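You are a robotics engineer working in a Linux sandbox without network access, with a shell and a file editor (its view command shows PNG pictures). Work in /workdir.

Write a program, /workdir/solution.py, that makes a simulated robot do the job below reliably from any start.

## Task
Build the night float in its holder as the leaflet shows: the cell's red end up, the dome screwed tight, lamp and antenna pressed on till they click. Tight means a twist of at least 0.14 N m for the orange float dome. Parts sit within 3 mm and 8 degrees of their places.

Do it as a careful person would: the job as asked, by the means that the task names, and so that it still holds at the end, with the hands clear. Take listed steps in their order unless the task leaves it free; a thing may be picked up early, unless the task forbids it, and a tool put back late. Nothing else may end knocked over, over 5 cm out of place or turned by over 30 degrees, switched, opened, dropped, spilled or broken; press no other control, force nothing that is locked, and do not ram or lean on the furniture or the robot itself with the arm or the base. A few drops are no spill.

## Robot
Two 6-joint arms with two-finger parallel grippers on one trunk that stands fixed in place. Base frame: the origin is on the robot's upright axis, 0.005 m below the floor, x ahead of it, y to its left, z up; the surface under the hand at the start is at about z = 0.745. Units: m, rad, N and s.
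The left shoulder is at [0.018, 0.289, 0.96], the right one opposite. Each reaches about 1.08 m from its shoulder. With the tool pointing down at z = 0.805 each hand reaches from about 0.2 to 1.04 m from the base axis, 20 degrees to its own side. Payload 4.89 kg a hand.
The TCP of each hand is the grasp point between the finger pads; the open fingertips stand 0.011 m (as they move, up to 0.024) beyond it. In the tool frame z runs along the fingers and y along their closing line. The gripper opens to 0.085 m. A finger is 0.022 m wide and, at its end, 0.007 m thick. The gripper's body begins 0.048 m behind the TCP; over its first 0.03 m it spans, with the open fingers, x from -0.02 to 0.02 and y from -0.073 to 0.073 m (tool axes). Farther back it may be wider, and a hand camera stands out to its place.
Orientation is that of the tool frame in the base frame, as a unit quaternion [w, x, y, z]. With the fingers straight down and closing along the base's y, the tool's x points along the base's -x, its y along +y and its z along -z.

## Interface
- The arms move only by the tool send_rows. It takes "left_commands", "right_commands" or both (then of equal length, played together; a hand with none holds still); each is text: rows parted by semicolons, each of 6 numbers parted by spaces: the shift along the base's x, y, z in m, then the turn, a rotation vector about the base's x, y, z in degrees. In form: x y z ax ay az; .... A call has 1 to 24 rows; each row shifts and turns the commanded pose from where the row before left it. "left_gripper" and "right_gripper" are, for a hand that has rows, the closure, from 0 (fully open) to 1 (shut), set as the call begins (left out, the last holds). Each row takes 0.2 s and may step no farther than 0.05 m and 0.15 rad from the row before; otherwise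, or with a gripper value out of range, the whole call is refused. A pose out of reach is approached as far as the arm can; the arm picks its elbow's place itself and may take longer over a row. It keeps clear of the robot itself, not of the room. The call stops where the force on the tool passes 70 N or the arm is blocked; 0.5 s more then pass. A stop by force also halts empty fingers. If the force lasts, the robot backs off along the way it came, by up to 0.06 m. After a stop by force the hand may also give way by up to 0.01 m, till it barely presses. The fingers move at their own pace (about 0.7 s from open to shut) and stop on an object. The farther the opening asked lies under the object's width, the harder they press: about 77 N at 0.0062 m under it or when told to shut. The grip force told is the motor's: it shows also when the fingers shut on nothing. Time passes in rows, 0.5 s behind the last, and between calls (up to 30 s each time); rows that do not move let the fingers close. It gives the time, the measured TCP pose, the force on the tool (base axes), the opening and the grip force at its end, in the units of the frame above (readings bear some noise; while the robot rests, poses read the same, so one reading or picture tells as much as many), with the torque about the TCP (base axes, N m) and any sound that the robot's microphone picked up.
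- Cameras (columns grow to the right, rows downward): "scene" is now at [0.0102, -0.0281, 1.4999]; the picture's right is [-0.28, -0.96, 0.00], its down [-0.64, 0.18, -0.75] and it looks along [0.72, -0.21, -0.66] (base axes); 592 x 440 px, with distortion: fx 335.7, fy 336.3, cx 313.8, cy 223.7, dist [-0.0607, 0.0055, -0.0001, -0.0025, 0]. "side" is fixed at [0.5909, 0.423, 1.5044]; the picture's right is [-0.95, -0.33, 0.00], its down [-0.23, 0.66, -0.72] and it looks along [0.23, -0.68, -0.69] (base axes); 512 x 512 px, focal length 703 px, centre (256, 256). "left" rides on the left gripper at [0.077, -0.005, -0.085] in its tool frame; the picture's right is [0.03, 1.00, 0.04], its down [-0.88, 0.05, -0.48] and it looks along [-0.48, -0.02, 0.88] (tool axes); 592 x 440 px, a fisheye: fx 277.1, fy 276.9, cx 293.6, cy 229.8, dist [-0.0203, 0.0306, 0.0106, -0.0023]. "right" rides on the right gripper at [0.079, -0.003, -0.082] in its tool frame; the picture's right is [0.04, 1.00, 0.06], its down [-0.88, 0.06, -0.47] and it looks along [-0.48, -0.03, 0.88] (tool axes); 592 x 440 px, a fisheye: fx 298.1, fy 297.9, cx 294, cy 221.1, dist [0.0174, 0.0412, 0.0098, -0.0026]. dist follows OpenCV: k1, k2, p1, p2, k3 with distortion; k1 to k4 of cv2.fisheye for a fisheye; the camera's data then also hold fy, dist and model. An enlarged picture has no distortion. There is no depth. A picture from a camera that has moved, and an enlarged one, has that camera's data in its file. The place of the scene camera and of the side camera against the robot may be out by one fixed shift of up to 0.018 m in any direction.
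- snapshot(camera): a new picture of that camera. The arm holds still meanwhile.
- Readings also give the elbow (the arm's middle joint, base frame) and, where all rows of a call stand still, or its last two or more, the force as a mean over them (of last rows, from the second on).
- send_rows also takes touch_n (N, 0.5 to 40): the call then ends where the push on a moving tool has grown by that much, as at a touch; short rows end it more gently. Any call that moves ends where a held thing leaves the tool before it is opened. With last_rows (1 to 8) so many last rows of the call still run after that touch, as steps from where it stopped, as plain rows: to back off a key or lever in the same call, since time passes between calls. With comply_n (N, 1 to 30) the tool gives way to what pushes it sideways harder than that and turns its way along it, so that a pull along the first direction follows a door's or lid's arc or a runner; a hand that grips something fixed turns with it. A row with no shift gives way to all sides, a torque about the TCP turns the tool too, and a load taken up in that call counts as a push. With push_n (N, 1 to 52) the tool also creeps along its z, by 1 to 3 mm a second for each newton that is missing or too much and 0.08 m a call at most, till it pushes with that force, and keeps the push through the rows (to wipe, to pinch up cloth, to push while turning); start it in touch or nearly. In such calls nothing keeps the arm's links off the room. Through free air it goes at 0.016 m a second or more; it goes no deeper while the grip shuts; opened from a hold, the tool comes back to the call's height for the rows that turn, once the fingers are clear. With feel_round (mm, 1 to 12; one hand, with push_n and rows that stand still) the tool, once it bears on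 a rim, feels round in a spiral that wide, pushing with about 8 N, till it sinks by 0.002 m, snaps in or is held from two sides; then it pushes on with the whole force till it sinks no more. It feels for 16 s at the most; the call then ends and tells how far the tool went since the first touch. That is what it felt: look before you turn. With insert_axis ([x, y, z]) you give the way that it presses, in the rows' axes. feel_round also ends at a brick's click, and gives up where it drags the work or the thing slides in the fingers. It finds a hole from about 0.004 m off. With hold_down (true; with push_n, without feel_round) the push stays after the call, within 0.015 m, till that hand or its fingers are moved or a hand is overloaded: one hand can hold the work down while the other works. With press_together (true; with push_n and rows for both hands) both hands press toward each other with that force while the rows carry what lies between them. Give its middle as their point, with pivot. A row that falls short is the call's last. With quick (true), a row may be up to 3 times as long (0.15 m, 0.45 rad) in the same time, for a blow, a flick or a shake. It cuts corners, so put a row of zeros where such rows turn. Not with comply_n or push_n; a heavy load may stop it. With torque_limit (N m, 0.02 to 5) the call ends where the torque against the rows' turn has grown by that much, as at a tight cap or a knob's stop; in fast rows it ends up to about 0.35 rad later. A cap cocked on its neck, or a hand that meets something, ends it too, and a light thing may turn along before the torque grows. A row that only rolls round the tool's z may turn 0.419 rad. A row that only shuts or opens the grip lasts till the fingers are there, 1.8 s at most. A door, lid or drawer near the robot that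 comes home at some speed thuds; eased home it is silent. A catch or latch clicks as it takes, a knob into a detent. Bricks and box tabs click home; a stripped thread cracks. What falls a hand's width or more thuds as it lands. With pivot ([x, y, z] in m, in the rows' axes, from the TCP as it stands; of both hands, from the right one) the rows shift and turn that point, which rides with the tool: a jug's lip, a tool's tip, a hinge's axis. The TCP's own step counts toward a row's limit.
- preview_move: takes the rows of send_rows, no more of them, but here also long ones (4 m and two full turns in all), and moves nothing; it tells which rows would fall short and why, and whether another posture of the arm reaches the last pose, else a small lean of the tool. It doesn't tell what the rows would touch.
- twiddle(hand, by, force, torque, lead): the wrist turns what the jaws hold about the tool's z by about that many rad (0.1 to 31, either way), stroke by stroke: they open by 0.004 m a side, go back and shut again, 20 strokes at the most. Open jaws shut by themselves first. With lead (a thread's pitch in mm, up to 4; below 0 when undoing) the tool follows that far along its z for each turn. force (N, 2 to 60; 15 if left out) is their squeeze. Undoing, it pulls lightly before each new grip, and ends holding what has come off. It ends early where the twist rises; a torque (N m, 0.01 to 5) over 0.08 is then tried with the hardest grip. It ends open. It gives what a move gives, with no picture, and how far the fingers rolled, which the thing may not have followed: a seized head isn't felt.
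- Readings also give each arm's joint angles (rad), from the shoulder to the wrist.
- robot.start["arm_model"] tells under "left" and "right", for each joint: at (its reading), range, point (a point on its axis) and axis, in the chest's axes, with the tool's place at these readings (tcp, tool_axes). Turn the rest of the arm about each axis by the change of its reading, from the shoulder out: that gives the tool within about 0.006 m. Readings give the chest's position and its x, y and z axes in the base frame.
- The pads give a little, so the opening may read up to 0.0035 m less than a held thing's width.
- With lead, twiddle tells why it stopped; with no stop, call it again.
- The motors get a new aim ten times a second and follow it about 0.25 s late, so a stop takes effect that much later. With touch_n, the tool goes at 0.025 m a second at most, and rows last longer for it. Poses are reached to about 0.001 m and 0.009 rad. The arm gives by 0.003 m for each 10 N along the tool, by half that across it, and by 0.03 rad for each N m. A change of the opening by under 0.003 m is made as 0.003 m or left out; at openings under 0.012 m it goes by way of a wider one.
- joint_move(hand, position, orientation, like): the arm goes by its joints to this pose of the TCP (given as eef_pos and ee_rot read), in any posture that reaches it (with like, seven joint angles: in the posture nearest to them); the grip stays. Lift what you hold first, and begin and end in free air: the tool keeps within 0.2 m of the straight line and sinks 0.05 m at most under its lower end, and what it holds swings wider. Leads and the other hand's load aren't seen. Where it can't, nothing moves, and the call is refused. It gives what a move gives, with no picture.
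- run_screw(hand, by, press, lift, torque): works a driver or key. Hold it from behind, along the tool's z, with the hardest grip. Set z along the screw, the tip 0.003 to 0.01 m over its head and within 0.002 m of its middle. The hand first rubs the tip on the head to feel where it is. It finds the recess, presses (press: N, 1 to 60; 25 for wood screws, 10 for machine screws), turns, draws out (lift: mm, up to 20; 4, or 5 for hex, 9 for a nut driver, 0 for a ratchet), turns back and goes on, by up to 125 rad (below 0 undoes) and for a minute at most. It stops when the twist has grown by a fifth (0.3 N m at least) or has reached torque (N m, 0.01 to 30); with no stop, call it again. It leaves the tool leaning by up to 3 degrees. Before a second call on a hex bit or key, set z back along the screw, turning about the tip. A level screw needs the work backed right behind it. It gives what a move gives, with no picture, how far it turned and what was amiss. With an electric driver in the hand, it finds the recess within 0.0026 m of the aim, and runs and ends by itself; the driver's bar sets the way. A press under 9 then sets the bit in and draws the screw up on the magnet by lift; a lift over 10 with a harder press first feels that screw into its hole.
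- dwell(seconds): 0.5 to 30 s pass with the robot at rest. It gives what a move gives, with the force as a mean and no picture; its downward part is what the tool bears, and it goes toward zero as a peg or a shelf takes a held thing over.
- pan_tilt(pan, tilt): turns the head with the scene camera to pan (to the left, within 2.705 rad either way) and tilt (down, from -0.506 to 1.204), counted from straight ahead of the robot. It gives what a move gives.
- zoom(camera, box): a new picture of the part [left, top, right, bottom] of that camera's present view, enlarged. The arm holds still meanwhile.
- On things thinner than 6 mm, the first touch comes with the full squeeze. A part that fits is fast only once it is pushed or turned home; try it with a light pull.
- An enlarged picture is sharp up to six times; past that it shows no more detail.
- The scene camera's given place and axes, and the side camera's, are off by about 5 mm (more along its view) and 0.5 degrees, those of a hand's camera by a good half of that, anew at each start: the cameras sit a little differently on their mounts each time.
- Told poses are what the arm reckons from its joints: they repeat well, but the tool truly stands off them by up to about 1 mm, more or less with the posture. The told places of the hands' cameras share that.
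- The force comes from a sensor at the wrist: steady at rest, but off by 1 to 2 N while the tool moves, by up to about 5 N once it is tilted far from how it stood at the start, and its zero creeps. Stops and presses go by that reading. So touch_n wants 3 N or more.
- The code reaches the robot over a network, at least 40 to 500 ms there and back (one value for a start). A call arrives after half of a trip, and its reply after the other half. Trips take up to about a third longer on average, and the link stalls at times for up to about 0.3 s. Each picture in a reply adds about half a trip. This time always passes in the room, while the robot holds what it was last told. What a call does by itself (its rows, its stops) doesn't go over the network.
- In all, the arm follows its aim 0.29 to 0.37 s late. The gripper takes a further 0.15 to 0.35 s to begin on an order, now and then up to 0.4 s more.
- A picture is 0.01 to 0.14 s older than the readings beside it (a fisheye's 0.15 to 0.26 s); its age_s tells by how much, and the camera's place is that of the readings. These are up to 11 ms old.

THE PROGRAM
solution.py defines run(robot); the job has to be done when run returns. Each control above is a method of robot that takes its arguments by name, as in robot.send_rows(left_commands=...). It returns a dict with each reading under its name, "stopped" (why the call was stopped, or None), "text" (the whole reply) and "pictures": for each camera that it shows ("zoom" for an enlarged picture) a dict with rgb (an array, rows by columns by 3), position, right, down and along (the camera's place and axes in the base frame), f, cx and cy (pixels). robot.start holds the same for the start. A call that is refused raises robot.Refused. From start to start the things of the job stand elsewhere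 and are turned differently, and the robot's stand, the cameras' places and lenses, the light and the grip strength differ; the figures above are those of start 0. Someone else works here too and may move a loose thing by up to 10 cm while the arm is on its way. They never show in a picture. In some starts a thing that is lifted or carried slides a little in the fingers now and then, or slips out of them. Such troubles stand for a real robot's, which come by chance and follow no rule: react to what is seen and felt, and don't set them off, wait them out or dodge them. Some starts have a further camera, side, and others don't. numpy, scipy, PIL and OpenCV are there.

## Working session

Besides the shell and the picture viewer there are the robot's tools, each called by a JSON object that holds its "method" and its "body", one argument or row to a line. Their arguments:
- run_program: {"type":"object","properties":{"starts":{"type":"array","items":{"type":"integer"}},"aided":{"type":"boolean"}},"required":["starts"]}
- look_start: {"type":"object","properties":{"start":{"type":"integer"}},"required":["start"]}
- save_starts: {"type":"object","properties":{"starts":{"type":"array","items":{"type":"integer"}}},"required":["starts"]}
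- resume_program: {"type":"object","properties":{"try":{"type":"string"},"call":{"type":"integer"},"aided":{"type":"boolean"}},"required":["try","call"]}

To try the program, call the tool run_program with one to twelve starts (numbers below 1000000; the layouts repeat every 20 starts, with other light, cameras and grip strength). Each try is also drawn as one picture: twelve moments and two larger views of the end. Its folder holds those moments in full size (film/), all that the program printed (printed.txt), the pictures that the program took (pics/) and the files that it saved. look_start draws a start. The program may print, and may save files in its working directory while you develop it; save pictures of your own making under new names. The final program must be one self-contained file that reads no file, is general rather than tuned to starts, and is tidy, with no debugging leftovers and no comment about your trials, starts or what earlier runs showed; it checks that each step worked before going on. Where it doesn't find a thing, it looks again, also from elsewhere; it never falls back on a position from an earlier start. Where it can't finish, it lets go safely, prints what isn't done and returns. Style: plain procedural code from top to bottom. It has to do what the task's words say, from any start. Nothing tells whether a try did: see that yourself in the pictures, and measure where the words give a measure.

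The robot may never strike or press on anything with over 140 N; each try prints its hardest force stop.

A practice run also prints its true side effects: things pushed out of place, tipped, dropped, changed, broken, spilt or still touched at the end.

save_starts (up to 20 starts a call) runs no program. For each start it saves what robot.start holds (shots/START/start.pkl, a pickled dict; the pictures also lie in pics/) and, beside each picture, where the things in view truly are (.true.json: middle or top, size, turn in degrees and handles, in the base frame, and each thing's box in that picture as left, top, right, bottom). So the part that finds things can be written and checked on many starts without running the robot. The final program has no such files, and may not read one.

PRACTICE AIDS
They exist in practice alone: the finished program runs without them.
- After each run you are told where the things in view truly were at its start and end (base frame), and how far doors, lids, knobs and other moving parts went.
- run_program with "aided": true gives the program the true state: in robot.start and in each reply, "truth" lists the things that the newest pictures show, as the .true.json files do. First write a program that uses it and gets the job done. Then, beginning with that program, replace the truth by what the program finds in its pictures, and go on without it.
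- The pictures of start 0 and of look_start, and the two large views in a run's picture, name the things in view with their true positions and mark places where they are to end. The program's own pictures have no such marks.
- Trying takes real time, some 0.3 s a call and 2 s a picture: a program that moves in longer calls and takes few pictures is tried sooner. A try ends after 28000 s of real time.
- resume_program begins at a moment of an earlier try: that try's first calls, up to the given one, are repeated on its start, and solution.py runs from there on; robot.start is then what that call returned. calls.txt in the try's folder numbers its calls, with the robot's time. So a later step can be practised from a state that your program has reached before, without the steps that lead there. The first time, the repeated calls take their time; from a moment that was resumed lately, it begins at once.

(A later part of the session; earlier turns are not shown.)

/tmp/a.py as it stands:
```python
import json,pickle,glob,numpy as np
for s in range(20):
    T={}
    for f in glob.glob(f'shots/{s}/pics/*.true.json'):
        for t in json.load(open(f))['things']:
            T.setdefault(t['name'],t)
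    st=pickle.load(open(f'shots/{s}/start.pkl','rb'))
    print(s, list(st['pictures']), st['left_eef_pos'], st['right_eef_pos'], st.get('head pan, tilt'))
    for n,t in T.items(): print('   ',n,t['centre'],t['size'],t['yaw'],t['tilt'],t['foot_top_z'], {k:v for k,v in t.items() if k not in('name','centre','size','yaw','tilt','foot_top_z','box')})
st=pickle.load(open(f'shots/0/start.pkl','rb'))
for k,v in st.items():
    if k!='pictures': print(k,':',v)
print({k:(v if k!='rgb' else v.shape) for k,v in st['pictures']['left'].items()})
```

View /workdir/view/m_scene0.png

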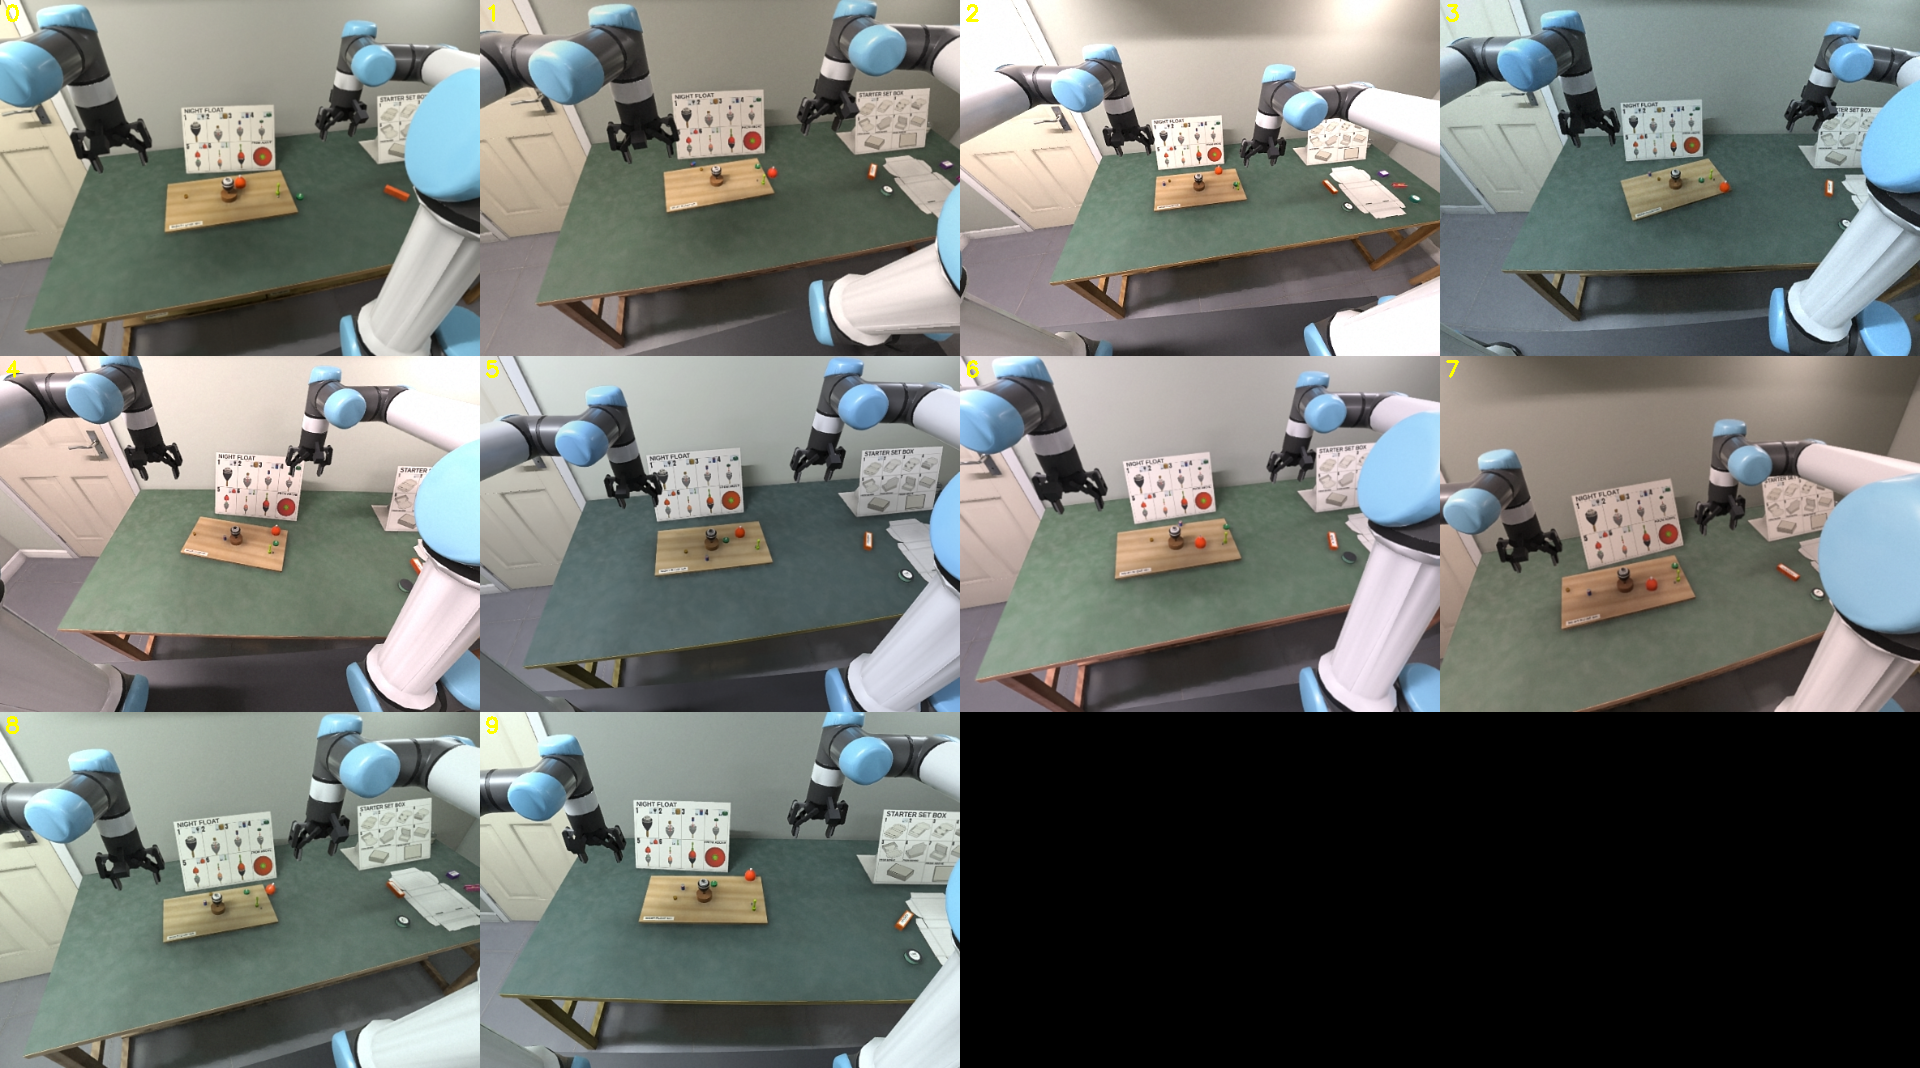

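View /workdir/view/m_side1.png

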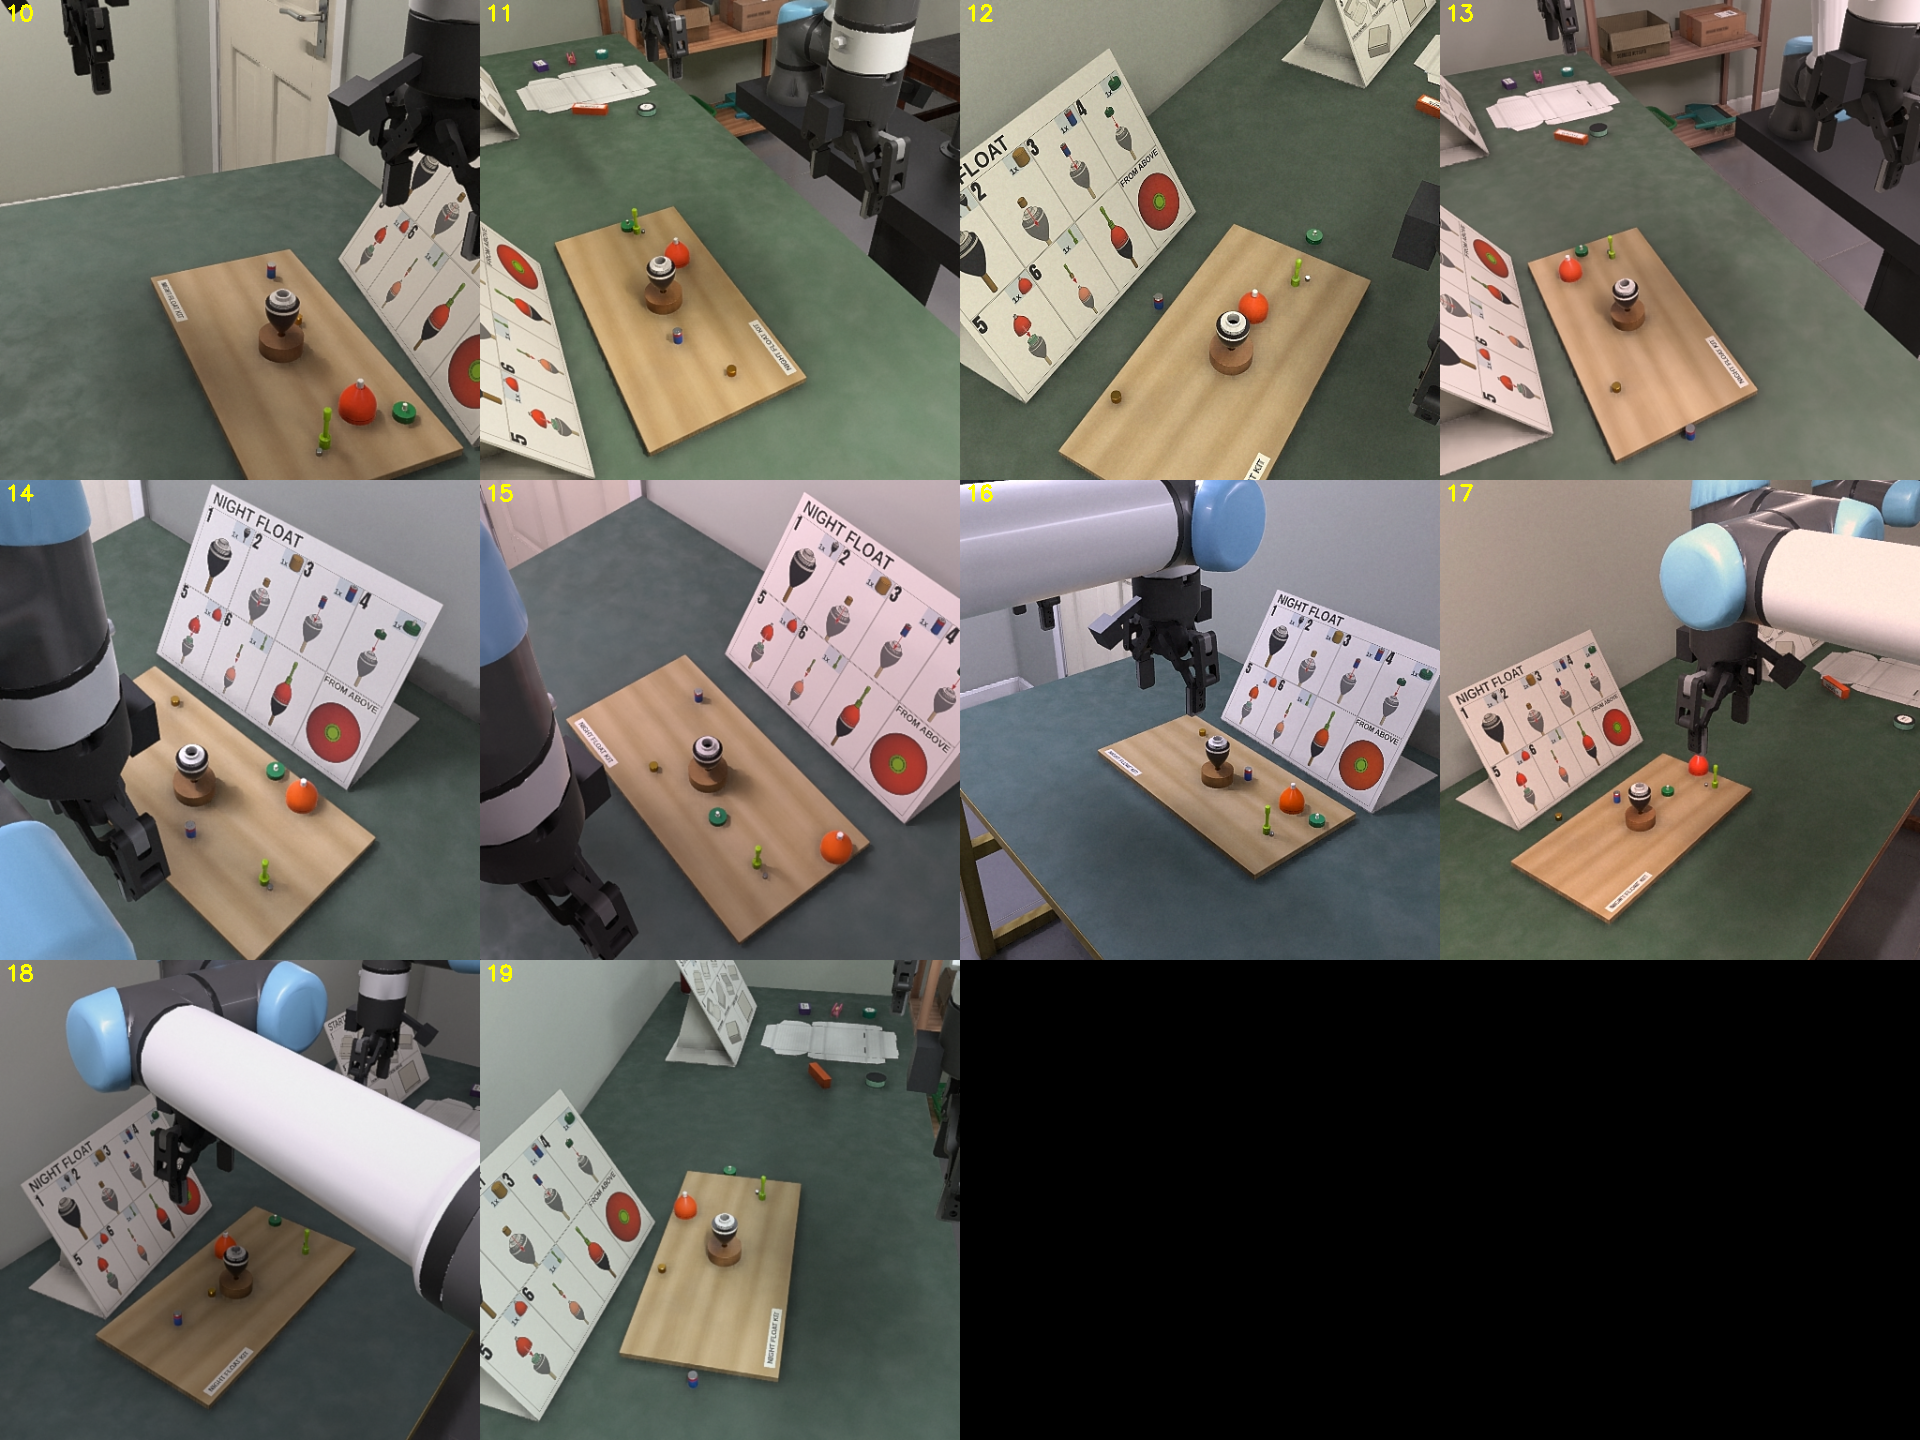

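```bash
cd /workdir; cat > solution.py <<'E'
import numpy as np, cv2, pickle
def proj(c,p):
    d=np.array(p)-c['position']; x,y,z=d@c['right'],d@c['down'],d@c['along']
    return c['cx']+c['f']*x/z, c['cy']+c['f']*y/z
def run(robot):
    st=robot.start
    print(st['truth'])
    r=robot.zoom(camera='scene',box=[218,120,348,220]); print(r['text']); print({k:v for k,v in r['pictures']['zoom'].items() if k!='rgb'}, r['pictures']['zoom']['rgb'].shape)
    r=robot.zoom(camera='side',box=[0,130,130,300])
    r=robot.zoom(camera='side',box=[90,80,220,220])
    c=st['pictures']['side']
    for t in st['truth']:
        u,v=proj(c,t['centre'])
        r=robot.zoom(camera='side',box=[int(u-43),int(v-43),int(u+43),int(v+43)])
    print(r.keys())
    r=robot.send_rows(right_commands='0 0 0 0 0 0')
    print(r['text']); print(r.keys(), r['pictures'].keys())
    print([a for a in dir(robot) if not a.startswith('_')])
E
```

```text
(no output)
```

{"method": "run_program", "body": {
  "starts": [0],
  "aided": true
}}

```text
start 0: the program ran to its end; ended at 3 s after 10 calls; force stops 0; side effects: none; picture: runs/002_start0/film.png
truly, at the start (base frame, m): brass ballast middle [0.815, 0.02, 0.766], turned -100.0 degrees; blue cell middle [0.828, -0.145, 0.773], turned 79.0 degrees; green lamp insert middle [0.702, -0.41, 0.755], turned -46.0 degrees; orange float dome middle [0.827, -0.199, 0.785], turned 51.0 degrees; lime antenna middle [0.731, -0.327, 0.788], turned -153.0 degrees; black float hull middle [0.77, -0.141, 0.806], turned -95.0 degrees
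truly, at the end (base frame, m): brass ballast middle [0.815, 0.02, 0.766], turned -100.0 degrees; blue cell middle [0.828, -0.145, 0.773], turned 79.0 degrees; green lamp insert middle [0.702, -0.41, 0.755], turned -46.0 degrees; orange float dome middle [0.827, -0.199, 0.785], turned 51.0 degrees; lime antenna middle [0.731, -0.327, 0.788], turned -153.0 degrees; black float hull middle [0.77, -0.141, 0.806], turned -95.0 degrees
0.773], 'size': [0.015, 0.015, 0.026], 'yaw': 79.0, 'tilt': 0, 'foot_top_z': [0.76, 0.786]}, {'name': 'green lamp insert', 'centre': [0.702, -0.41, 0.755], 'size': [0.028, 0.028, 0.02], 'yaw': -46.0, 'tilt': 0, 'foot_top_z': [0.745, 0.765]}, {'name': 'orange float dome', 'centre': [0.827, -0.199, 0.785], 'size': [0.046, 0.046, 0.051], 'yaw': 51.0, 'tilt': 0, 'foot_top_z': [0.76, 0.811]}, {'name': 'lime antenna', 'centre': [0.731, -0.327, 0.788], 'size': [0.014, 0.014, 0.057], 'yaw': -153.0, 'tilt': 0, 'foot_top_z': [0.76, 0.817]}, {'name': 'black float hull', 'centre': [0.77, -0.141, 0.806], 'size': [0.046, 0.046, 0.093], 'yaw': -95.0, 'tilt': 0, 'foot_top_z': [0.76, 0.853]}]
4.40 times; it has an f, cx and cy of its own
{'position': array([ 0.0102, -0.0281,  1.4999]), 'right': array([-0.28, -0.96,  0.  ]), 'down': array([-0.6352,  0.1852, -0.7498]), 'along': array([ 0.7198, -0.2099, -0.6617]), 'f': 1478.0, 'cx': 432.3, 'cy': 460.1, 'age_s': 0.106} (444, 592, 3)
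dict_keys(['stopped', 'text', '5.95 times; it has an f, cx and cy of its own', 'truth', 'pictures'])
clock: 2.8
left_eef_pos: [0.5469, 0.122, 1.1472]
left_ee_rot: [0.0, 0.0, 1.0, 0.0]
left_wrist_force: [0.2, -0.1, 0.3]
left_mean force: [0.16, -0.01, 0.13]
left_ft_torque: [0.01, 0.02, -0.02]
left_gripper_width: 0.0852
left_finger_force: 0.1
left_joint angles: [0.312, 0.148, 0.0, 1.4, 1.548, 1.571, 0.312]
left_elbow: [0.118, 0.3941, 1.38]
right_eef_pos: [0.6107, -0.4535, 1.082]
right_ee_rot: [0.001, 0.0, 1.0, 0.0]
right_wrist_force: [0.2, -0.2, 0.0]
right_mean force: [0.18, -0.12, 0.04]
right_ft_torque: [0.03, 0.03, 0.0]
right_gripper_width: 0.0852
right_finger_force: 0.0
right_joint angles: [-0.305, 0.112, 0.0, 1.607, 1.721, 1.571, -0.307]
right_elbow: [0.107, -0.4281, 1.3821]
right joints allow a turn about the tool's z of: [3.316, -2.618]
chest position: [-0.0, 0.0001, 0.96]
chest axes: [[1.0, 0.0, 0.0], [0.0, 1.0, 0.0], [0.0, 0.0, 1.0]]
head pan, tilt: [-0.284, 0.723]
dict_keys(['stopped', 'text', 'clock', 'left_eef_pos', 'left_ee_rot', 'left_wrist_force', 'left_mean force', 'left_ft_torque', 'left_gripper_width', 'left_finger_force', 'left_joint angles', 'left_elbow', 'right_eef_pos', 'right_ee_rot', 'right_wrist_force', 'right_mean force', 'right_ft_torque', 'right_gripper_width', 'right_finger_force', 'right_joint angles', 'right_elbow', "right joints allow a turn about the tool's z of", 'chest position', 'chest axes', 'head pan, tilt', 'truth', 'pictures']) dict_keys([])
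['Refused', 'start']
```

```bash
cd /workdir; ls -R runs/002_start0; cat runs/002_start0/calls.txt; cat > dev/tile.py <<'E'
import sys,cv2,numpy as np,os
out,cols,w=sys.argv[1],int(sys.argv[2]),int(sys.argv[3])
ims=[]
for f in sys.argv[4:]:
    im=cv2.imread(f); im=cv2.resize(im,(w,int(w*im.shape[0]/im.shape[1])),interpolation=cv2.INTER_AREA if w<im.shape[1] else cv2.INTER_CUBIC)
    p=f.split('/')
    cv2.putText(im,(p[-3] if len(p)>2 else '')[-14:]+' '+os.path.basename(f)[:-4],(3,14),0,0.45,(0,255,255),1); ims.append(im)
h=max(i.shape[0] for i in ims)
ims=[np.vstack([i,np.zeros((h-i.shape[0],w,3),np.uint8)]) for i in ims]
while len(ims)%cols: ims.append(np.zeros_like(ims[0]))
cv2.imwrite(out,np.vstack([np.hstack(ims[i:i+cols]) for i in range(0,len(ims),cols)]))
E
python3 dev/tile.py view/t.png 3 592 runs/002_start0/pics/*zoom*.png
```

```text
runs/002_start0:
calls.txt
film
film.png
pics
printed.txt
solution.py

runs/002_start0/film:
00_0s.png
01_0s.png
02_0s.png
03_0s.png
04_0s.png
05_0s.png
06_3s.png
07_3s.png
08_3s.png
09_3s.png
10_3s.png
11_3s.png

runs/002_start0/pics:
000_left.json
000_left.png
000_right.json
000_right.png
000_scene.json
000_scene.png
000_side.json
000_side.png
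001_zoom.json
001_zoom.png
002_zoom.json
002_zoom.png
003_zoom.json
003_zoom.png
004_zoom.json
004_zoom.png
005_zoom.json
005_zoom.png
006_zoom.json
006_zoom.png
007_zoom.json
007_zoom.png
008_zoom.json
008_zoom.png
009_zoom.json
009_zoom.png
1 0.1 s zoom
2 0.3 s zoom
3 0.5 s zoom
4 0.8 s zoom
5 1.0 s zoom
6 1.2 s zoom
7 1.4 s zoom
8 1.6 s zoom
9 1.8 s zoom
10 2.8 s send_rows
```

View /workdir/view/t.png

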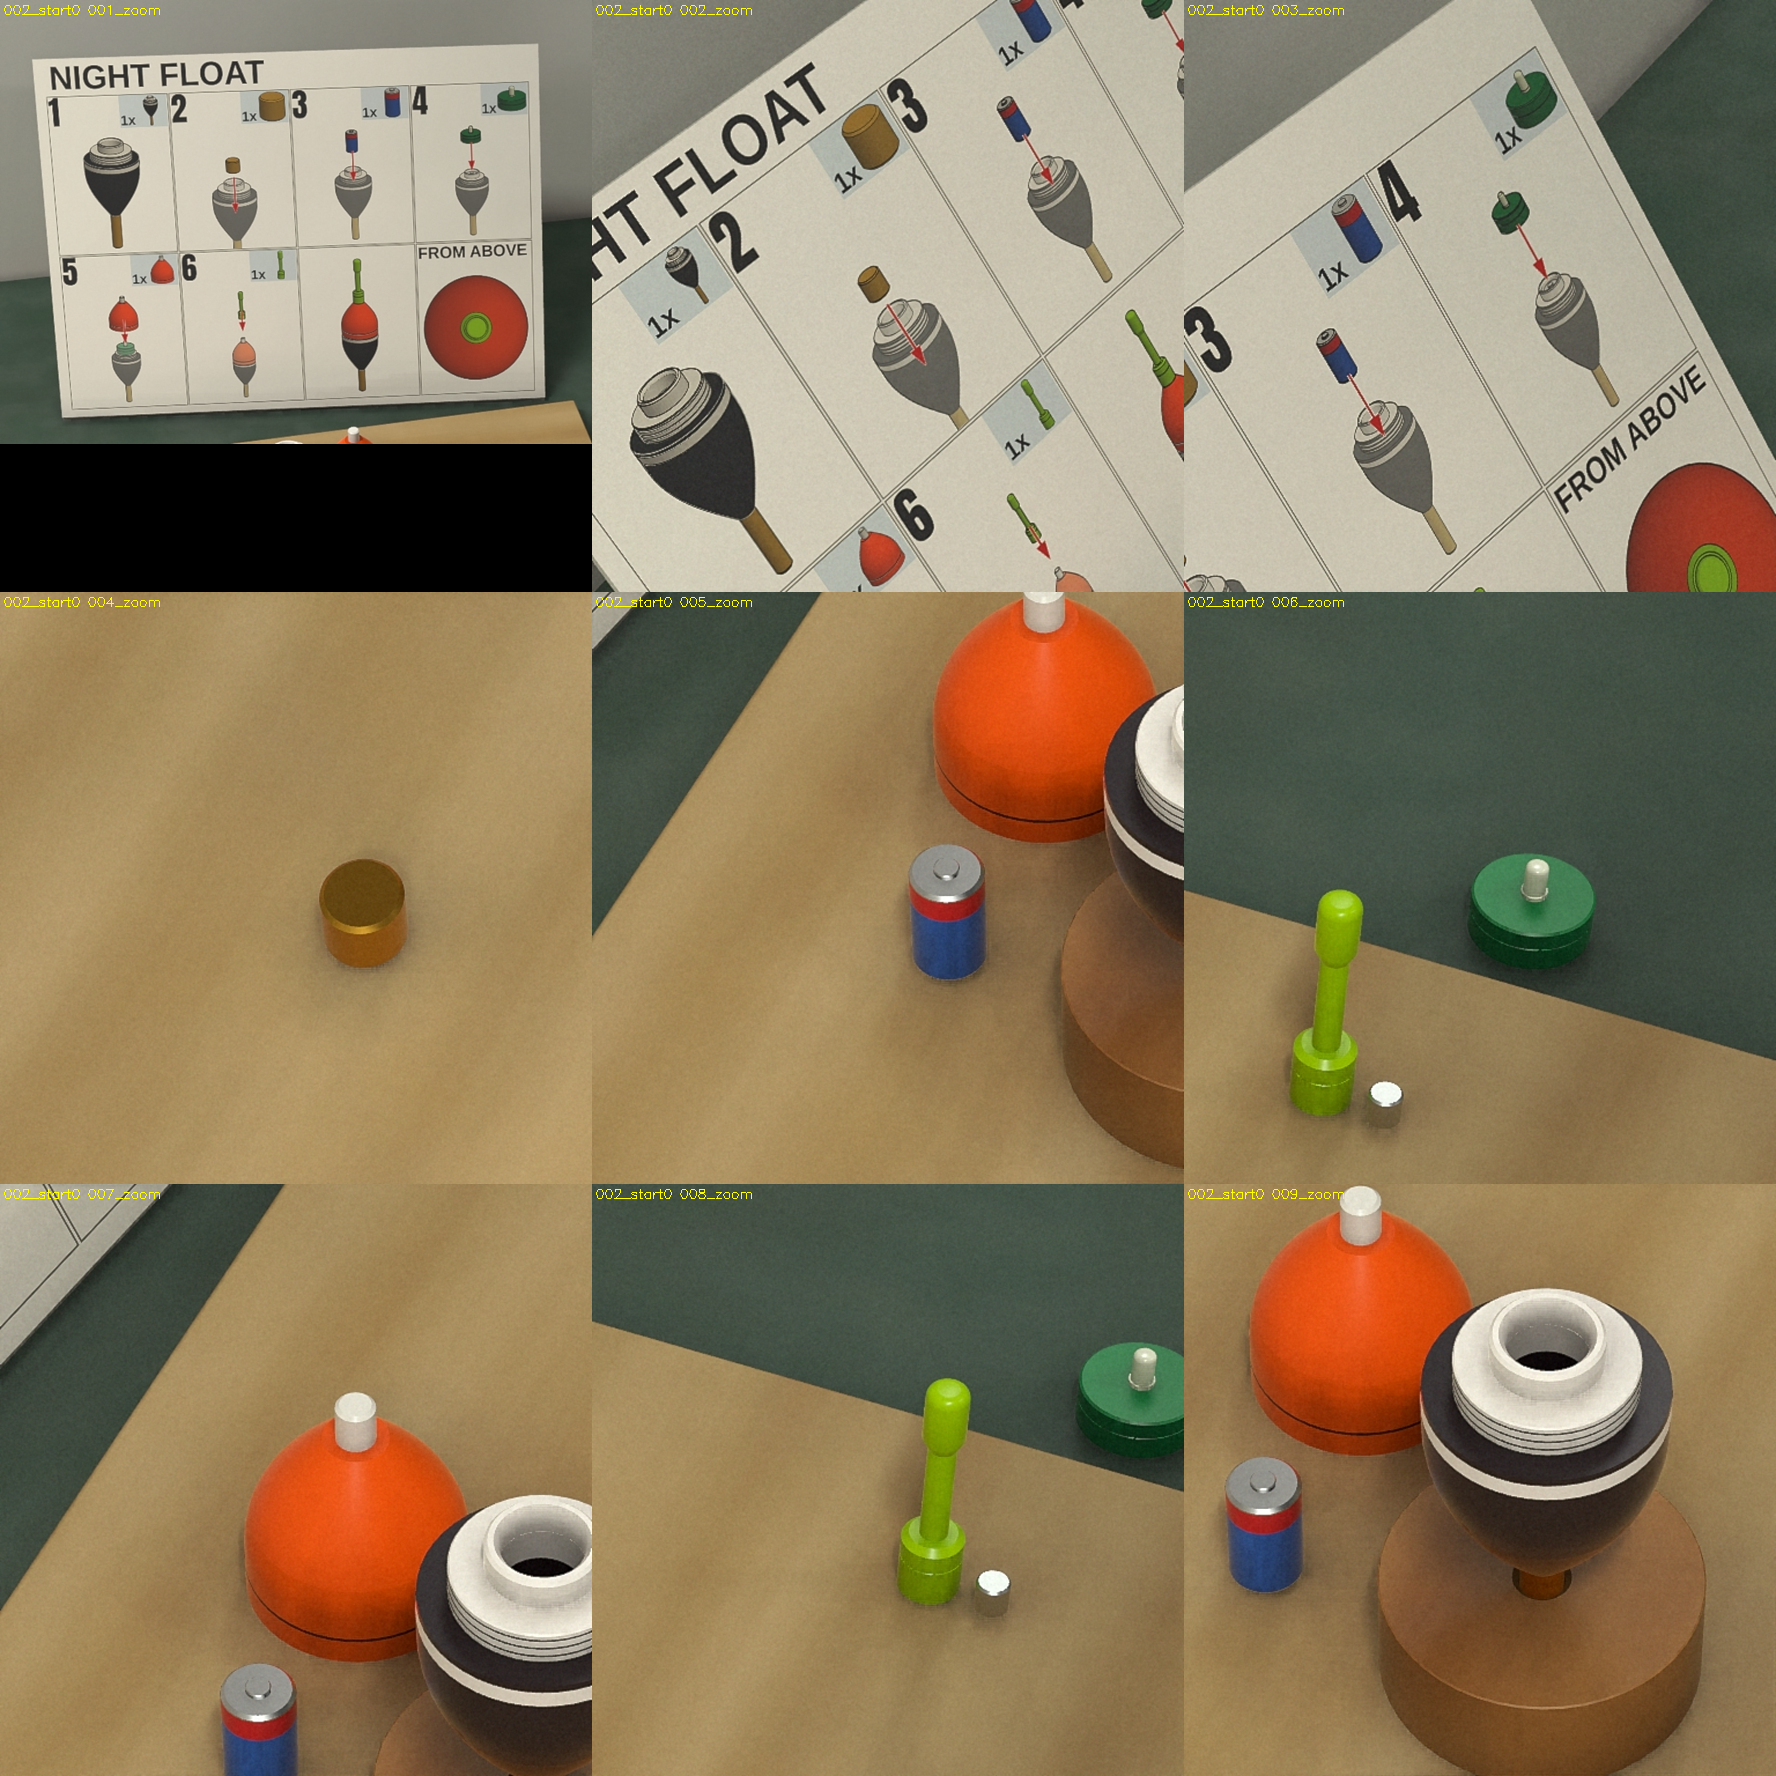

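{"method": "save_starts", "body": {
  "starts": [20,21,28,37,41,48,61,101,1001,500008]
}}

```text
shots/20: start.pkl, pics/000_scene.true.json, pics/000_right.true.json, pics/000_left.true.json, pics/000_side.true.json
shots/21: start.pkl, pics/000_scene.true.json, pics/000_right.true.json, pics/000_left.true.json, pics/000_side.true.json
shots/28: start.pkl, pics/000_scene.true.json, pics/000_right.true.json, pics/000_left.true.json, pics/000_side.true.json
shots/37: start.pkl, pics/000_scene.true.json, pics/000_right.true.json, pics/000_left.true.json, pics/000_side.true.json
shots/41: start.pkl, pics/000_scene.true.json, pics/000_right.true.json, pics/000_left.true.json, pics/000_side.true.json
shots/48: start.pkl, pics/000_scene.true.json, pics/000_right.true.json, pics/000_left.true.json, pics/000_side.true.json
shots/61: start.pkl, pics/000_scene.true.json, pics/000_right.true.json, pics/000_left.true.json, pics/000_side.true.json
shots/101: start.pkl, pics/000_scene.true.json, pics/000_right.true.json, pics/000_left.true.json, pics/000_side.true.json
shots/1001: start.pkl, pics/000_scene.true.json, pics/000_right.true.json, pics/000_left.true.json, pics/000_side.true.json
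shots/500008: start.pkl, pics/000_scene.true.json, pics/000_right.true.json, pics/000_left.true.json, pics/000_side.true.json
```

```bash
cd /workdir; sed -i 's/for s in range(20):/for s in [0,20,1,21,41,61,101,1001,8,28,48,500008,17,37]:/' /tmp/a.py; python3 /tmp/a.py | head -105
```

```text
0 ['scene', 'right', 'left', 'side'] [0.5469, 0.1222, 1.1472] [0.6109, -0.4532, 1.0819] [-0.284, 0.723]
    brass ballast [0.815, 0.02, 0.766] [0.015, 0.015, 0.013] -100.0 0 [0.76, 0.772] {}
    blue cell [0.828, -0.145, 0.773] [0.015, 0.015, 0.026] 79.0 0 [0.76, 0.786] {}
    green lamp insert [0.702, -0.41, 0.755] [0.028, 0.028, 0.02] -46.0 0 [0.745, 0.765] {}
    orange float dome [0.827, -0.199, 0.785] [0.046, 0.046, 0.051] 51.0 0 [0.76, 0.811] {}
    lime antenna [0.731, -0.327, 0.788] [0.014, 0.014, 0.057] -153.0 0 [0.76, 0.817] {}
    black float hull [0.77, -0.141, 0.806] [0.046, 0.046, 0.093] -95.0 0 [0.76, 0.853] {}
20 ['scene', 'right', 'left', 'side'] [0.5452, 0.1302, 1.1133] [0.522, -0.3606, 1.0953] [-0.305, 0.75]
    brass ballast [0.815, 0.02, 0.766] [0.015, 0.015, 0.013] -100.0 0 [0.76, 0.772] {}
    blue cell [0.828, -0.145, 0.773] [0.015, 0.015, 0.026] 79.0 0 [0.76, 0.786] {}
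    green lamp insert [0.702, -0.41, 0.755] [0.028, 0.028, 0.02] -46.0 0 [0.745, 0.765] {}
    orange float dome [0.827, -0.199, 0.785] [0.046, 0.046, 0.051] 51.0 0 [0.76, 0.811] {}
    lime antenna [0.731, -0.327, 0.788] [0.014, 0.014, 0.057] -153.0 0 [0.76, 0.817] {}
    black float hull [0.77, -0.141, 0.806] [0.046, 0.046, 0.093] -95.0 0 [0.76, 0.853] {}
1 ['scene', 'right', 'left', 'side'] [0.471, 0.0523, 1.1383] [0.4839, -0.3962, 1.1338] [-0.255, 0.759]
    brass ballast [0.811, -0.103, 0.756] [0.013, 0.013, 0.011] -54.0 0 [0.75, 0.762] {}
    blue cell [0.868, -0.073, 0.744] [0.013, 0.013, 0.024] 35.0 90 [0.734, 0.753] {}
    green lamp insert [0.77, -0.353, 0.759] [0.025, 0.025, 0.018] 27.0 0 [0.75, 0.768] {}
    orange float dome [0.721, -0.405, 0.76] [0.041, 0.041, 0.046] 159.0 0 [0.737, 0.783] {}
    lime antenna [0.666, -0.34, 0.776] [0.012, 0.012, 0.052] 30.0 0 [0.75, 0.802] {}
21 ['scene', 'right', 'left', 'side'] [0.5596, 0.0328, 1.0636] [0.4752, -0.45, 1.1209] [-0.195, 0.791]
    brass ballast [0.811, -0.103, 0.756] [0.013, 0.013, 0.011] -54.0 0 [0.75, 0.762] {}
    blue cell [0.853, -0.056, 0.749] [0.013, 0.013, 0.024] 49.0 0 [0.737, 0.761] {}
    green lamp insert [0.77, -0.353, 0.759] [0.025, 0.025, 0.018] 27.0 0 [0.75, 0.768] {}
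    orange float dome [0.721, -0.405, 0.76] [0.041, 0.041, 0.046] 159.0 0 [0.737, 0.783] {}
    lime antenna [0.666, -0.34, 0.776] [0.012, 0.012, 0.052] 30.0 0 [0.75, 0.802] {}
    black float hull [0.722, -0.154, 0.792] [0.041, 0.041, 0.084] -91.0 0 [0.75, 0.834] {}
    night float kit board [0.722, -0.154, 0.755] [0.434, 0.226, 0.035] -91.0 0 [0.737, 0.772] {}
41 ['scene', 'right', 'left', 'side'] [0.4741, 0.0023, 1.1174] [0.5045, -0.3507, 1.1004] [-0.243, 0.763]
    brass ballast [0.811, -0.103, 0.756] [0.013, 0.013, 0.011] -54.0 0 [0.75, 0.762] {}
    blue cell [0.845, -0.055, 0.75] [0.013, 0.013, 0.024] 56.0 32 [0.735, 0.765] {}
    green lamp insert [0.77, -0.353, 0.759] [0.025, 0.025, 0.018] 27.0 0 [0.75, 0.768] {}
    orange float dome [0.721, -0.405, 0.76] [0.041, 0.041, 0.046] 159.0 0 [0.737, 0.783] {}
    lime antenna [0.666, -0.34, 0.776] [0.012, 0.012, 0.052] 30.0 0 [0.75, 0.802] {}
    black float hull [0.722, -0.154, 0.792] [0.041, 0.041, 0.084] -91.0 0 [0.75, 0.834] {}
61 ['scene', 'right', 'left', 'side'] [0.5524, 0.0966, 1.0518] [0.5818, -0.4086, 1.1246] [-0.295, 0.754]
    brass ballast [0.811, -0.103, 0.756] [0.013, 0.013, 0.011] -54.0 0 [0.75, 0.762] {}
    blue cell [0.857, -0.058, 0.749] [0.013, 0.013, 0.024] 85.0 0 [0.737, 0.761] {}
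    green lamp insert [0.77, -0.353, 0.759] [0.025, 0.025, 0.018] 27.0 0 [0.75, 0.768] {}
    orange float dome [0.721, -0.405, 0.76] [0.041, 0.041, 0.046] 159.0 0 [0.737, 0.783] {}
    lime antenna [0.666, -0.34, 0.776] [0.012, 0.012, 0.052] 30.0 0 [0.75, 0.802] {}
    black float hull [0.722, -0.154, 0.792] [0.041, 0.041, 0.084] -91.0 0 [0.75, 0.834] {}
    night float kit board [0.722, -0.154, 0.755] [0.434, 0.226, 0.035] -91.0 0 [0.737, 0.772] {}
101 ['scene', 'right', 'left', 'side'] [0.4715, 0.0504, 1.1136] [0.4774, -0.4432, 1.1018] [-0.229, 0.773]
    brass ballast [0.811, -0.103, 0.756] [0.013, 0.013, 0.011] -54.0 0 [0.75, 0.762] {}
    blue cell [0.854, -0.058, 0.749] [0.013, 0.013, 0.024] 86.0 0 [0.737, 0.761] {}
    green lamp insert [0.77, -0.353, 0.759] [0.025, 0.025, 0.018] 27.0 0 [0.75, 0.768] {}
    orange float dome [0.721, -0.405, 0.76] [0.041, 0.041, 0.046] 159.0 0 [0.737, 0.783] {}
    lime antenna [0.666, -0.34, 0.776] [0.012, 0.012, 0.052] 30.0 0 [0.75, 0.802] {}
    black float hull [0.722, -0.154, 0.792] [0.041, 0.041, 0.084] -91.0 0 [0.75, 0.834] {}
1001 ['scene', 'right', 'left', 'side'] [0.6052, 0.108, 1.0389] [0.6061, -0.5334, 1.0479] [-0.19, 0.764]
    brass ballast [0.811, -0.103, 0.756] [0.013, 0.013, 0.011] -54.0 0 [0.75, 0.762] {}
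    blue cell [0.858, -0.06, 0.749] [0.013, 0.013, 0.024] 82.0 0 [0.737, 0.761] {}
    green lamp insert [0.77, -0.353, 0.759] [0.025, 0.025, 0.018] 27.0 0 [0.75, 0.768] {}
    orange float dome [0.721, -0.405, 0.76] [0.041, 0.041, 0.046] 159.0 0 [0.737, 0.783] {}
    lime antenna [0.666, -0.34, 0.776] [0.012, 0.012, 0.052] 30.0 0 [0.75, 0.802] {}
    black float hull [0.722, -0.154, 0.792] [0.041, 0.041, 0.084] -91.0 0 [0.75, 0.834] {}
    night float kit board [0.722, -0.154, 0.755] [0.434, 0.226, 0.035] -91.0 0 [0.737, 0.772] {}
    orange carton [0.622, -0.858, 0.747] [0.092, 0.026, 0.02] -45.0 0 [0.737, 0.757] {}
    line spool [0.504, -0.844, 0.746] [0.05, 0.05, 0.018] -57.0 0 [0.737, 0.755] {}
8 ['scene', 'right', 'left', 'side'] [0.5471, 0.1228, 1.0879] [0.4985, -0.3266, 1.1304] [-0.239, 0.75]
    brass ballast [0.827, -0.068, 0.751] [0.013, 0.013, 0.011] 135.0 0 [0.745, 0.756] {}
    blue cell [0.775, -0.037, 0.757] [0.013, 0.013, 0.024] 108.0 0 [0.745, 0.769] {}
    green lamp insert [0.803, -0.219, 0.754] [0.026, 0.026, 0.018] 82.0 0 [0.745, 0.763] {}
    orange float dome [0.794, -0.328, 0.76] [0.042, 0.042, 0.046] -176.0 20 [0.731, 0.79] {}
    lime antenna [0.713, -0.241, 0.771] [0.012, 0.012, 0.052] -37.0 0 [0.745, 0.797] {}
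    black float hull [0.732, -0.084, 0.787] [0.042, 0.042, 0.084] -91.0 0 [0.745, 0.829] {}
    night float kit board [0.732, -0.084, 0.749] [0.435, 0.227, 0.035] -91.0 0 [0.732, 0.767] {}
28 ['scene', 'right', 'left', 'side'] [0.5576, 0.0561, 1.0561] [0.522, -0.3928, 1.137] [0.052, 0.531]
    brass ballast [0.827, -0.068, 0.751] [0.013, 0.013, 0.011] 135.0 0 [0.745, 0.756] {}
    blue cell [0.775, -0.037, 0.757] [0.013, 0.013, 0.024] 108.0 0 [0.745, 0.769] {}
    green lamp insert [0.803, -0.219, 0.754] [0.026, 0.026, 0.018] 82.0 0 [0.745, 0.763] {}
    orange float dome [0.794, -0.327, 0.761] [0.042, 0.042, 0.046] -175.0 21 [0.731, 0.79] {}
    lime antenna [0.713, -0.241, 0.771] [0.012, 0.012, 0.052] -37.0 0 [0.745, 0.797] {}
    black float hull [0.732, -0.084, 0.787] [0.042, 0.042, 0.084] -91.0 0 [0.745, 0.829] {}
    night float kit board [0.732, -0.084, 0.749] [0.435, 0.227, 0.035] -91.0 0 [0.732, 0.767] {}
48 ['scene', 'right', 'left', 'side'] [0.5398, 0.1533, 1.0504] [0.5289, -0.379, 1.0676] [-0.241, 0.721]
    brass ballast [0.827, -0.068, 0.751] [0.013, 0.013, 0.011] 135.0 0 [0.745, 0.756] {}
    blue cell [0.775, -0.037, 0.757] [0.013, 0.013, 0.024] 108.0 0 [0.745, 0.769] {}
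    green lamp insert [0.803, -0.219, 0.754] [0.026, 0.026, 0.018] 82.0 0 [0.745, 0.763] {}
    orange float dome [0.794, -0.324, 0.761] [0.042, 0.042, 0.046] -176.0 23 [0.731, 0.791] {}
    lime antenna [0.713, -0.241, 0.771] [0.012, 0.012, 0.052] -37.0 0 [0.745, 0.797] {}
    black float hull [0.732, -0.084, 0.787] [0.042, 0.042, 0.084] -91.0 0 [0.745, 0.829] {}
    night float kit board [0.732, -0.084, 0.749] [0.435, 0.227, 0.035] -91.0 0 [0.732, 0.767] {}
500008 ['scene', 'right', 'left', 'side'] [0.4705, 0.0575, 1.1109] [0.5793, -0.3889, 1.068] [-0.15, 0.773]
    brass ballast [0.827, -0.068, 0.751] [0.013, 0.013, 0.011] 135.0 0 [0.745, 0.756] {}
    blue cell [0.775, -0.037, 0.757] [0.013, 0.013, 0.024] 108.0 0 [0.745, 0.769] {}
    green lamp insert [0.803, -0.219, 0.754] [0.026, 0.026, 0.018] 82.0 0 [0.745, 0.763] {}
    orange float dome [0.794, -0.326, 0.761] [0.042, 0.042, 0.046] -173.0 21 [0.73, 0.791] {}
    lime antenna [0.713, -0.241, 0.771] [0.012, 0.012, 0.052] -37.0 0 [0.745, 0.797] {}
    black float hull [0.732, -0.084, 0.787] [0.042, 0.042, 0.084] -91.0 0 [0.745, 0.829] {}
17 ['scene', 'right', 'left', 'side'] [0.5005, 0.252, 1.128] [0.6313, -0.3029, 1.0591] [0.061, 0.775]
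    brass ballast [0.921, 0.147, 0.737] [0.013, 0.013, 0.011] -6.0 180 [0.732, 0.743] {}
    blue cell [0.856, 0.051, 0.757] [0.013, 0.013, 0.024] 128.0 0 [0.745, 0.769] {}
    green lamp insert [0.793, -0.031, 0.754] [0.026, 0.026, 0.018] 9.0 0 [0.745, 0.763] {}
    orange float dome [0.79, -0.134, 0.768] [0.042, 0.042, 0.047] 114.0 0 [0.745, 0.791] {}
    lime antenna [0.728, -0.105, 0.771] [0.013, 0.013, 0.052] -178.0 0 [0.745, 0.797] {}
37 ['scene', 'right', 'left', 'side'] [0.6195, 0.325, 1.0939] [0.5242, -0.1983, 1.1278] [0.305, 0.81]
    brass ballast [0.913, 0.147, 0.737] [0.013, 0.013, 0.011] -165.0 0 [0.732, 0.743] {}
    blue cell [0.856, 0.051, 0.757] [0.013, 0.013, 0.024] 128.0 0 [0.745, 0.769] {}
    green lamp insert [0.793, -0.031, 0.754] [0.026, 0.026, 0.018] 9.0 0 [0.745, 0.763] {}
    orange float dome [0.79, -0.134, 0.768] [0.042, 0.042, 0.047] 114.0 0 [0.745, 0.791] {}
    lime antenna [0.728, -0.105, 0.771] [0.013, 0.013, 0.052] -178.0 0 [0.745, 0.797] {}
    black float hull [0.779, 0.073, 0.787] [0.042, 0.042, 0.084] -90.0 0 [0.745, 0.829] {}
stopped : None
```

```bash
cd /workdir; cat > dev/base0.py <<'E'
import numpy as np, cv2, pickle, time
from scipy.spatial.transform import Rotation as Rot
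np.set_printoptions(precision=4,suppress=True,linewidth=150)
S={}
DOWN=np.diag([-1.,1,-1])
def rz(d): return Rot.from_euler('z',d,degrees=True).as_matrix()
def ry(d): return Rot.from_euler('y',d,degrees=True).as_matrix()
def rx(d): return Rot.from_euler('x',d,degrees=True).as_matrix()
def note(r):
    if 'left_eef_pos' in r: S['r']=r
    if r.get('truth'):
        for t in r['truth']: S.setdefault('T',{})[t['name'].split()[-1]]=t
    return r
def pose(h):
    r=S['r']; q=r[h+'_ee_rot']
    return np.array(r[h+'_eef_pos']), Rot.from_quat([q[1],q[2],q[3],q[0]]).as_matrix()
def rows(h,rs,grip=None,**kw):
    a={h+'_commands':'; '.join(' '.join('%.5f'%v for v in r) for r in rs)}
    if grip is not None: a[h+'_gripper']=grip
    return note(S['robot'].send_rows(**a,**kw))
def move(h,p=None,R=None,grip=None,step=0.04,tail=0,**kw):
    p0,R0=pose(h)
    d=np.zeros(3) if p is None else np.array(p)-p0
    w=np.zeros(3) if R is None else Rot.from_matrix(R@R0.T).as_rotvec()
    n=int(max(1,np.ceil(np.linalg.norm(d)/step),np.ceil(np.linalg.norm(w)/0.14)))
    rs=[np.r_[d/n,np.degrees(w)/n]]*n+[np.zeros(6)]*tail
    for i in range(0,len(rs),24):
        r=rows(h,rs[i:i+24],grip,**kw)
        if r['stopped']: print('STOP',r['stopped']); break
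    return r
def still(h,n,grip=None,**kw): return rows(h,[np.zeros(6)]*n,grip,**kw)
def show(h,tag=''):
    r=S['r']; p,R=pose(h)
    extra=[l for l in r['text'].split('\n') if not l.startswith(('left','right','chest','head','clock'))]
    print(tag,'t',r['clock'],p,'q',r[h+'_ee_rot'],'F',r[h+'_wrist_force'],'T',r[h+'_ft_torque'],'w',r[h+'_gripper_width'],'g',r[h+'_finger_force'],r['stopped'],extra)
def project(c,P):
    d=np.atleast_2d(P)-c['position']; x,y,z=d@c['right'],d@c['down'],d@c['along']
    k=c.get('dist'); 
    if c.get('model')=='fisheye':
        r=np.hypot(x,y)+1e-12; t=np.arctan2(r,z); td=t*(1+k[0]*t**2+k[1]*t**4+k[2]*t**6+k[3]*t**8); a,b=x/r*td,y/r*td
    else:
        a,b=x/z,y/z
        if k is not None:
            r2=a*a+b*b; g=1+k[0]*r2+k[1]*r2**2+k[4]*r2**3
            a,b=a*g+2*k[2]*a*b+k[3]*(r2+2*a*a), b*g+k[2]*(r2+2*b*b)+2*k[3]*a*b
    return np.c_[c['cx']+c['f']*a,c['cy']+c.get('fy',c['f'])*b]
LOG=[]
def keep(cam,pic,tag):
    pic=dict(pic); pic['cam']=cam; pic['tag']=tag; pic['read']={k:v for k,v in S['r'].items() if k not in('pictures','text','arm_model')}; pic['T']=dict(S.get('T',{}))
    pickle.dump(pic,open('p%03d.pkl'%len(LOG),'wb')); LOG.append(1); return pic
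def snap(cam,tag=''):
    r=note(S['robot'].snapshot(camera=cam)); return keep(cam,r['pictures'][cam],tag)
def camnow(cam):
    c=dict(S['cams'][cam])
    if cam in('left','right'):
        p0,R0=S['pose0'][cam]; p,R=pose(cam); M=R@R0.T
        c['position']=p+M@(c['position']-p0)
        for k in('right','down','along'): c[k]=M@c[k]
    return c
def zoom(cam,P,half=50,tag=''):
    c=camnow(cam); u,v=project(c,P)[0]; H,W=c['rgb'].shape[:2]
    u=np.clip(u,half,W-half); v=np.clip(v,half,H-half)
    r=note(S['robot'].zoom(camera=cam,box=[int(u-half),int(v-half),int(u+half),int(v+half)])); return keep(cam,r['pictures']['zoom'],tag)
def init(robot):
    S['robot']=robot; note(robot.start)
    if 'r' not in S: note(robot.dwell(seconds=0.5))
    S['cams']=dict(robot.start['pictures'])
    for c in('left','right','scene','side'):
        if c not in S['cams']: S['cams'][c]=snap(c)
    S['pose0']={h:pose(h) for h in('left','right')}
E
cat > dev/e1.py <<'E'
def run(robot):
    init(robot)
    T=S['T']; H=np.array(T['hull']['centre']); H[2]=T['hull']['foot_top_z'][1]
    move('left',[0.55,0.25,1.1])
    show('left','l')
    for yaw in (0,45,90,-45,-80):
        move('right',H+[0,0,0.04],rz(yaw)@DOWN); show('right','at')
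        still('right',2); show('right','still')
        p=snap('right'); print({k:v for k,v in p.items() if k in('position','right','down','along')})
        p=zoom('right',H); print({k:v for k,v in p.items() if k not in('rgb','read','T')})
    move('right',H+[0,0,0.04],DOWN); 
    zoom('scene',H+[0,0,0.1],60); zoom('side',H+[0,0,0.1],120)
    for g in (0.25,0.5,0.75,0.85,1):
        still('right',4,g); show('right','g%.2f'%g)
        snap('right')
    zoom('scene',H+[0,0,0.1],60); zoom('side',H+[0,0,0.1],120)
    print(robot.preview_move(left_commands='0.2 -0.2 -0.25 -80 0 0')['text'])
E
cat dev/base0.py dev/e1.py > solution.py
```

```text
(no output)
```

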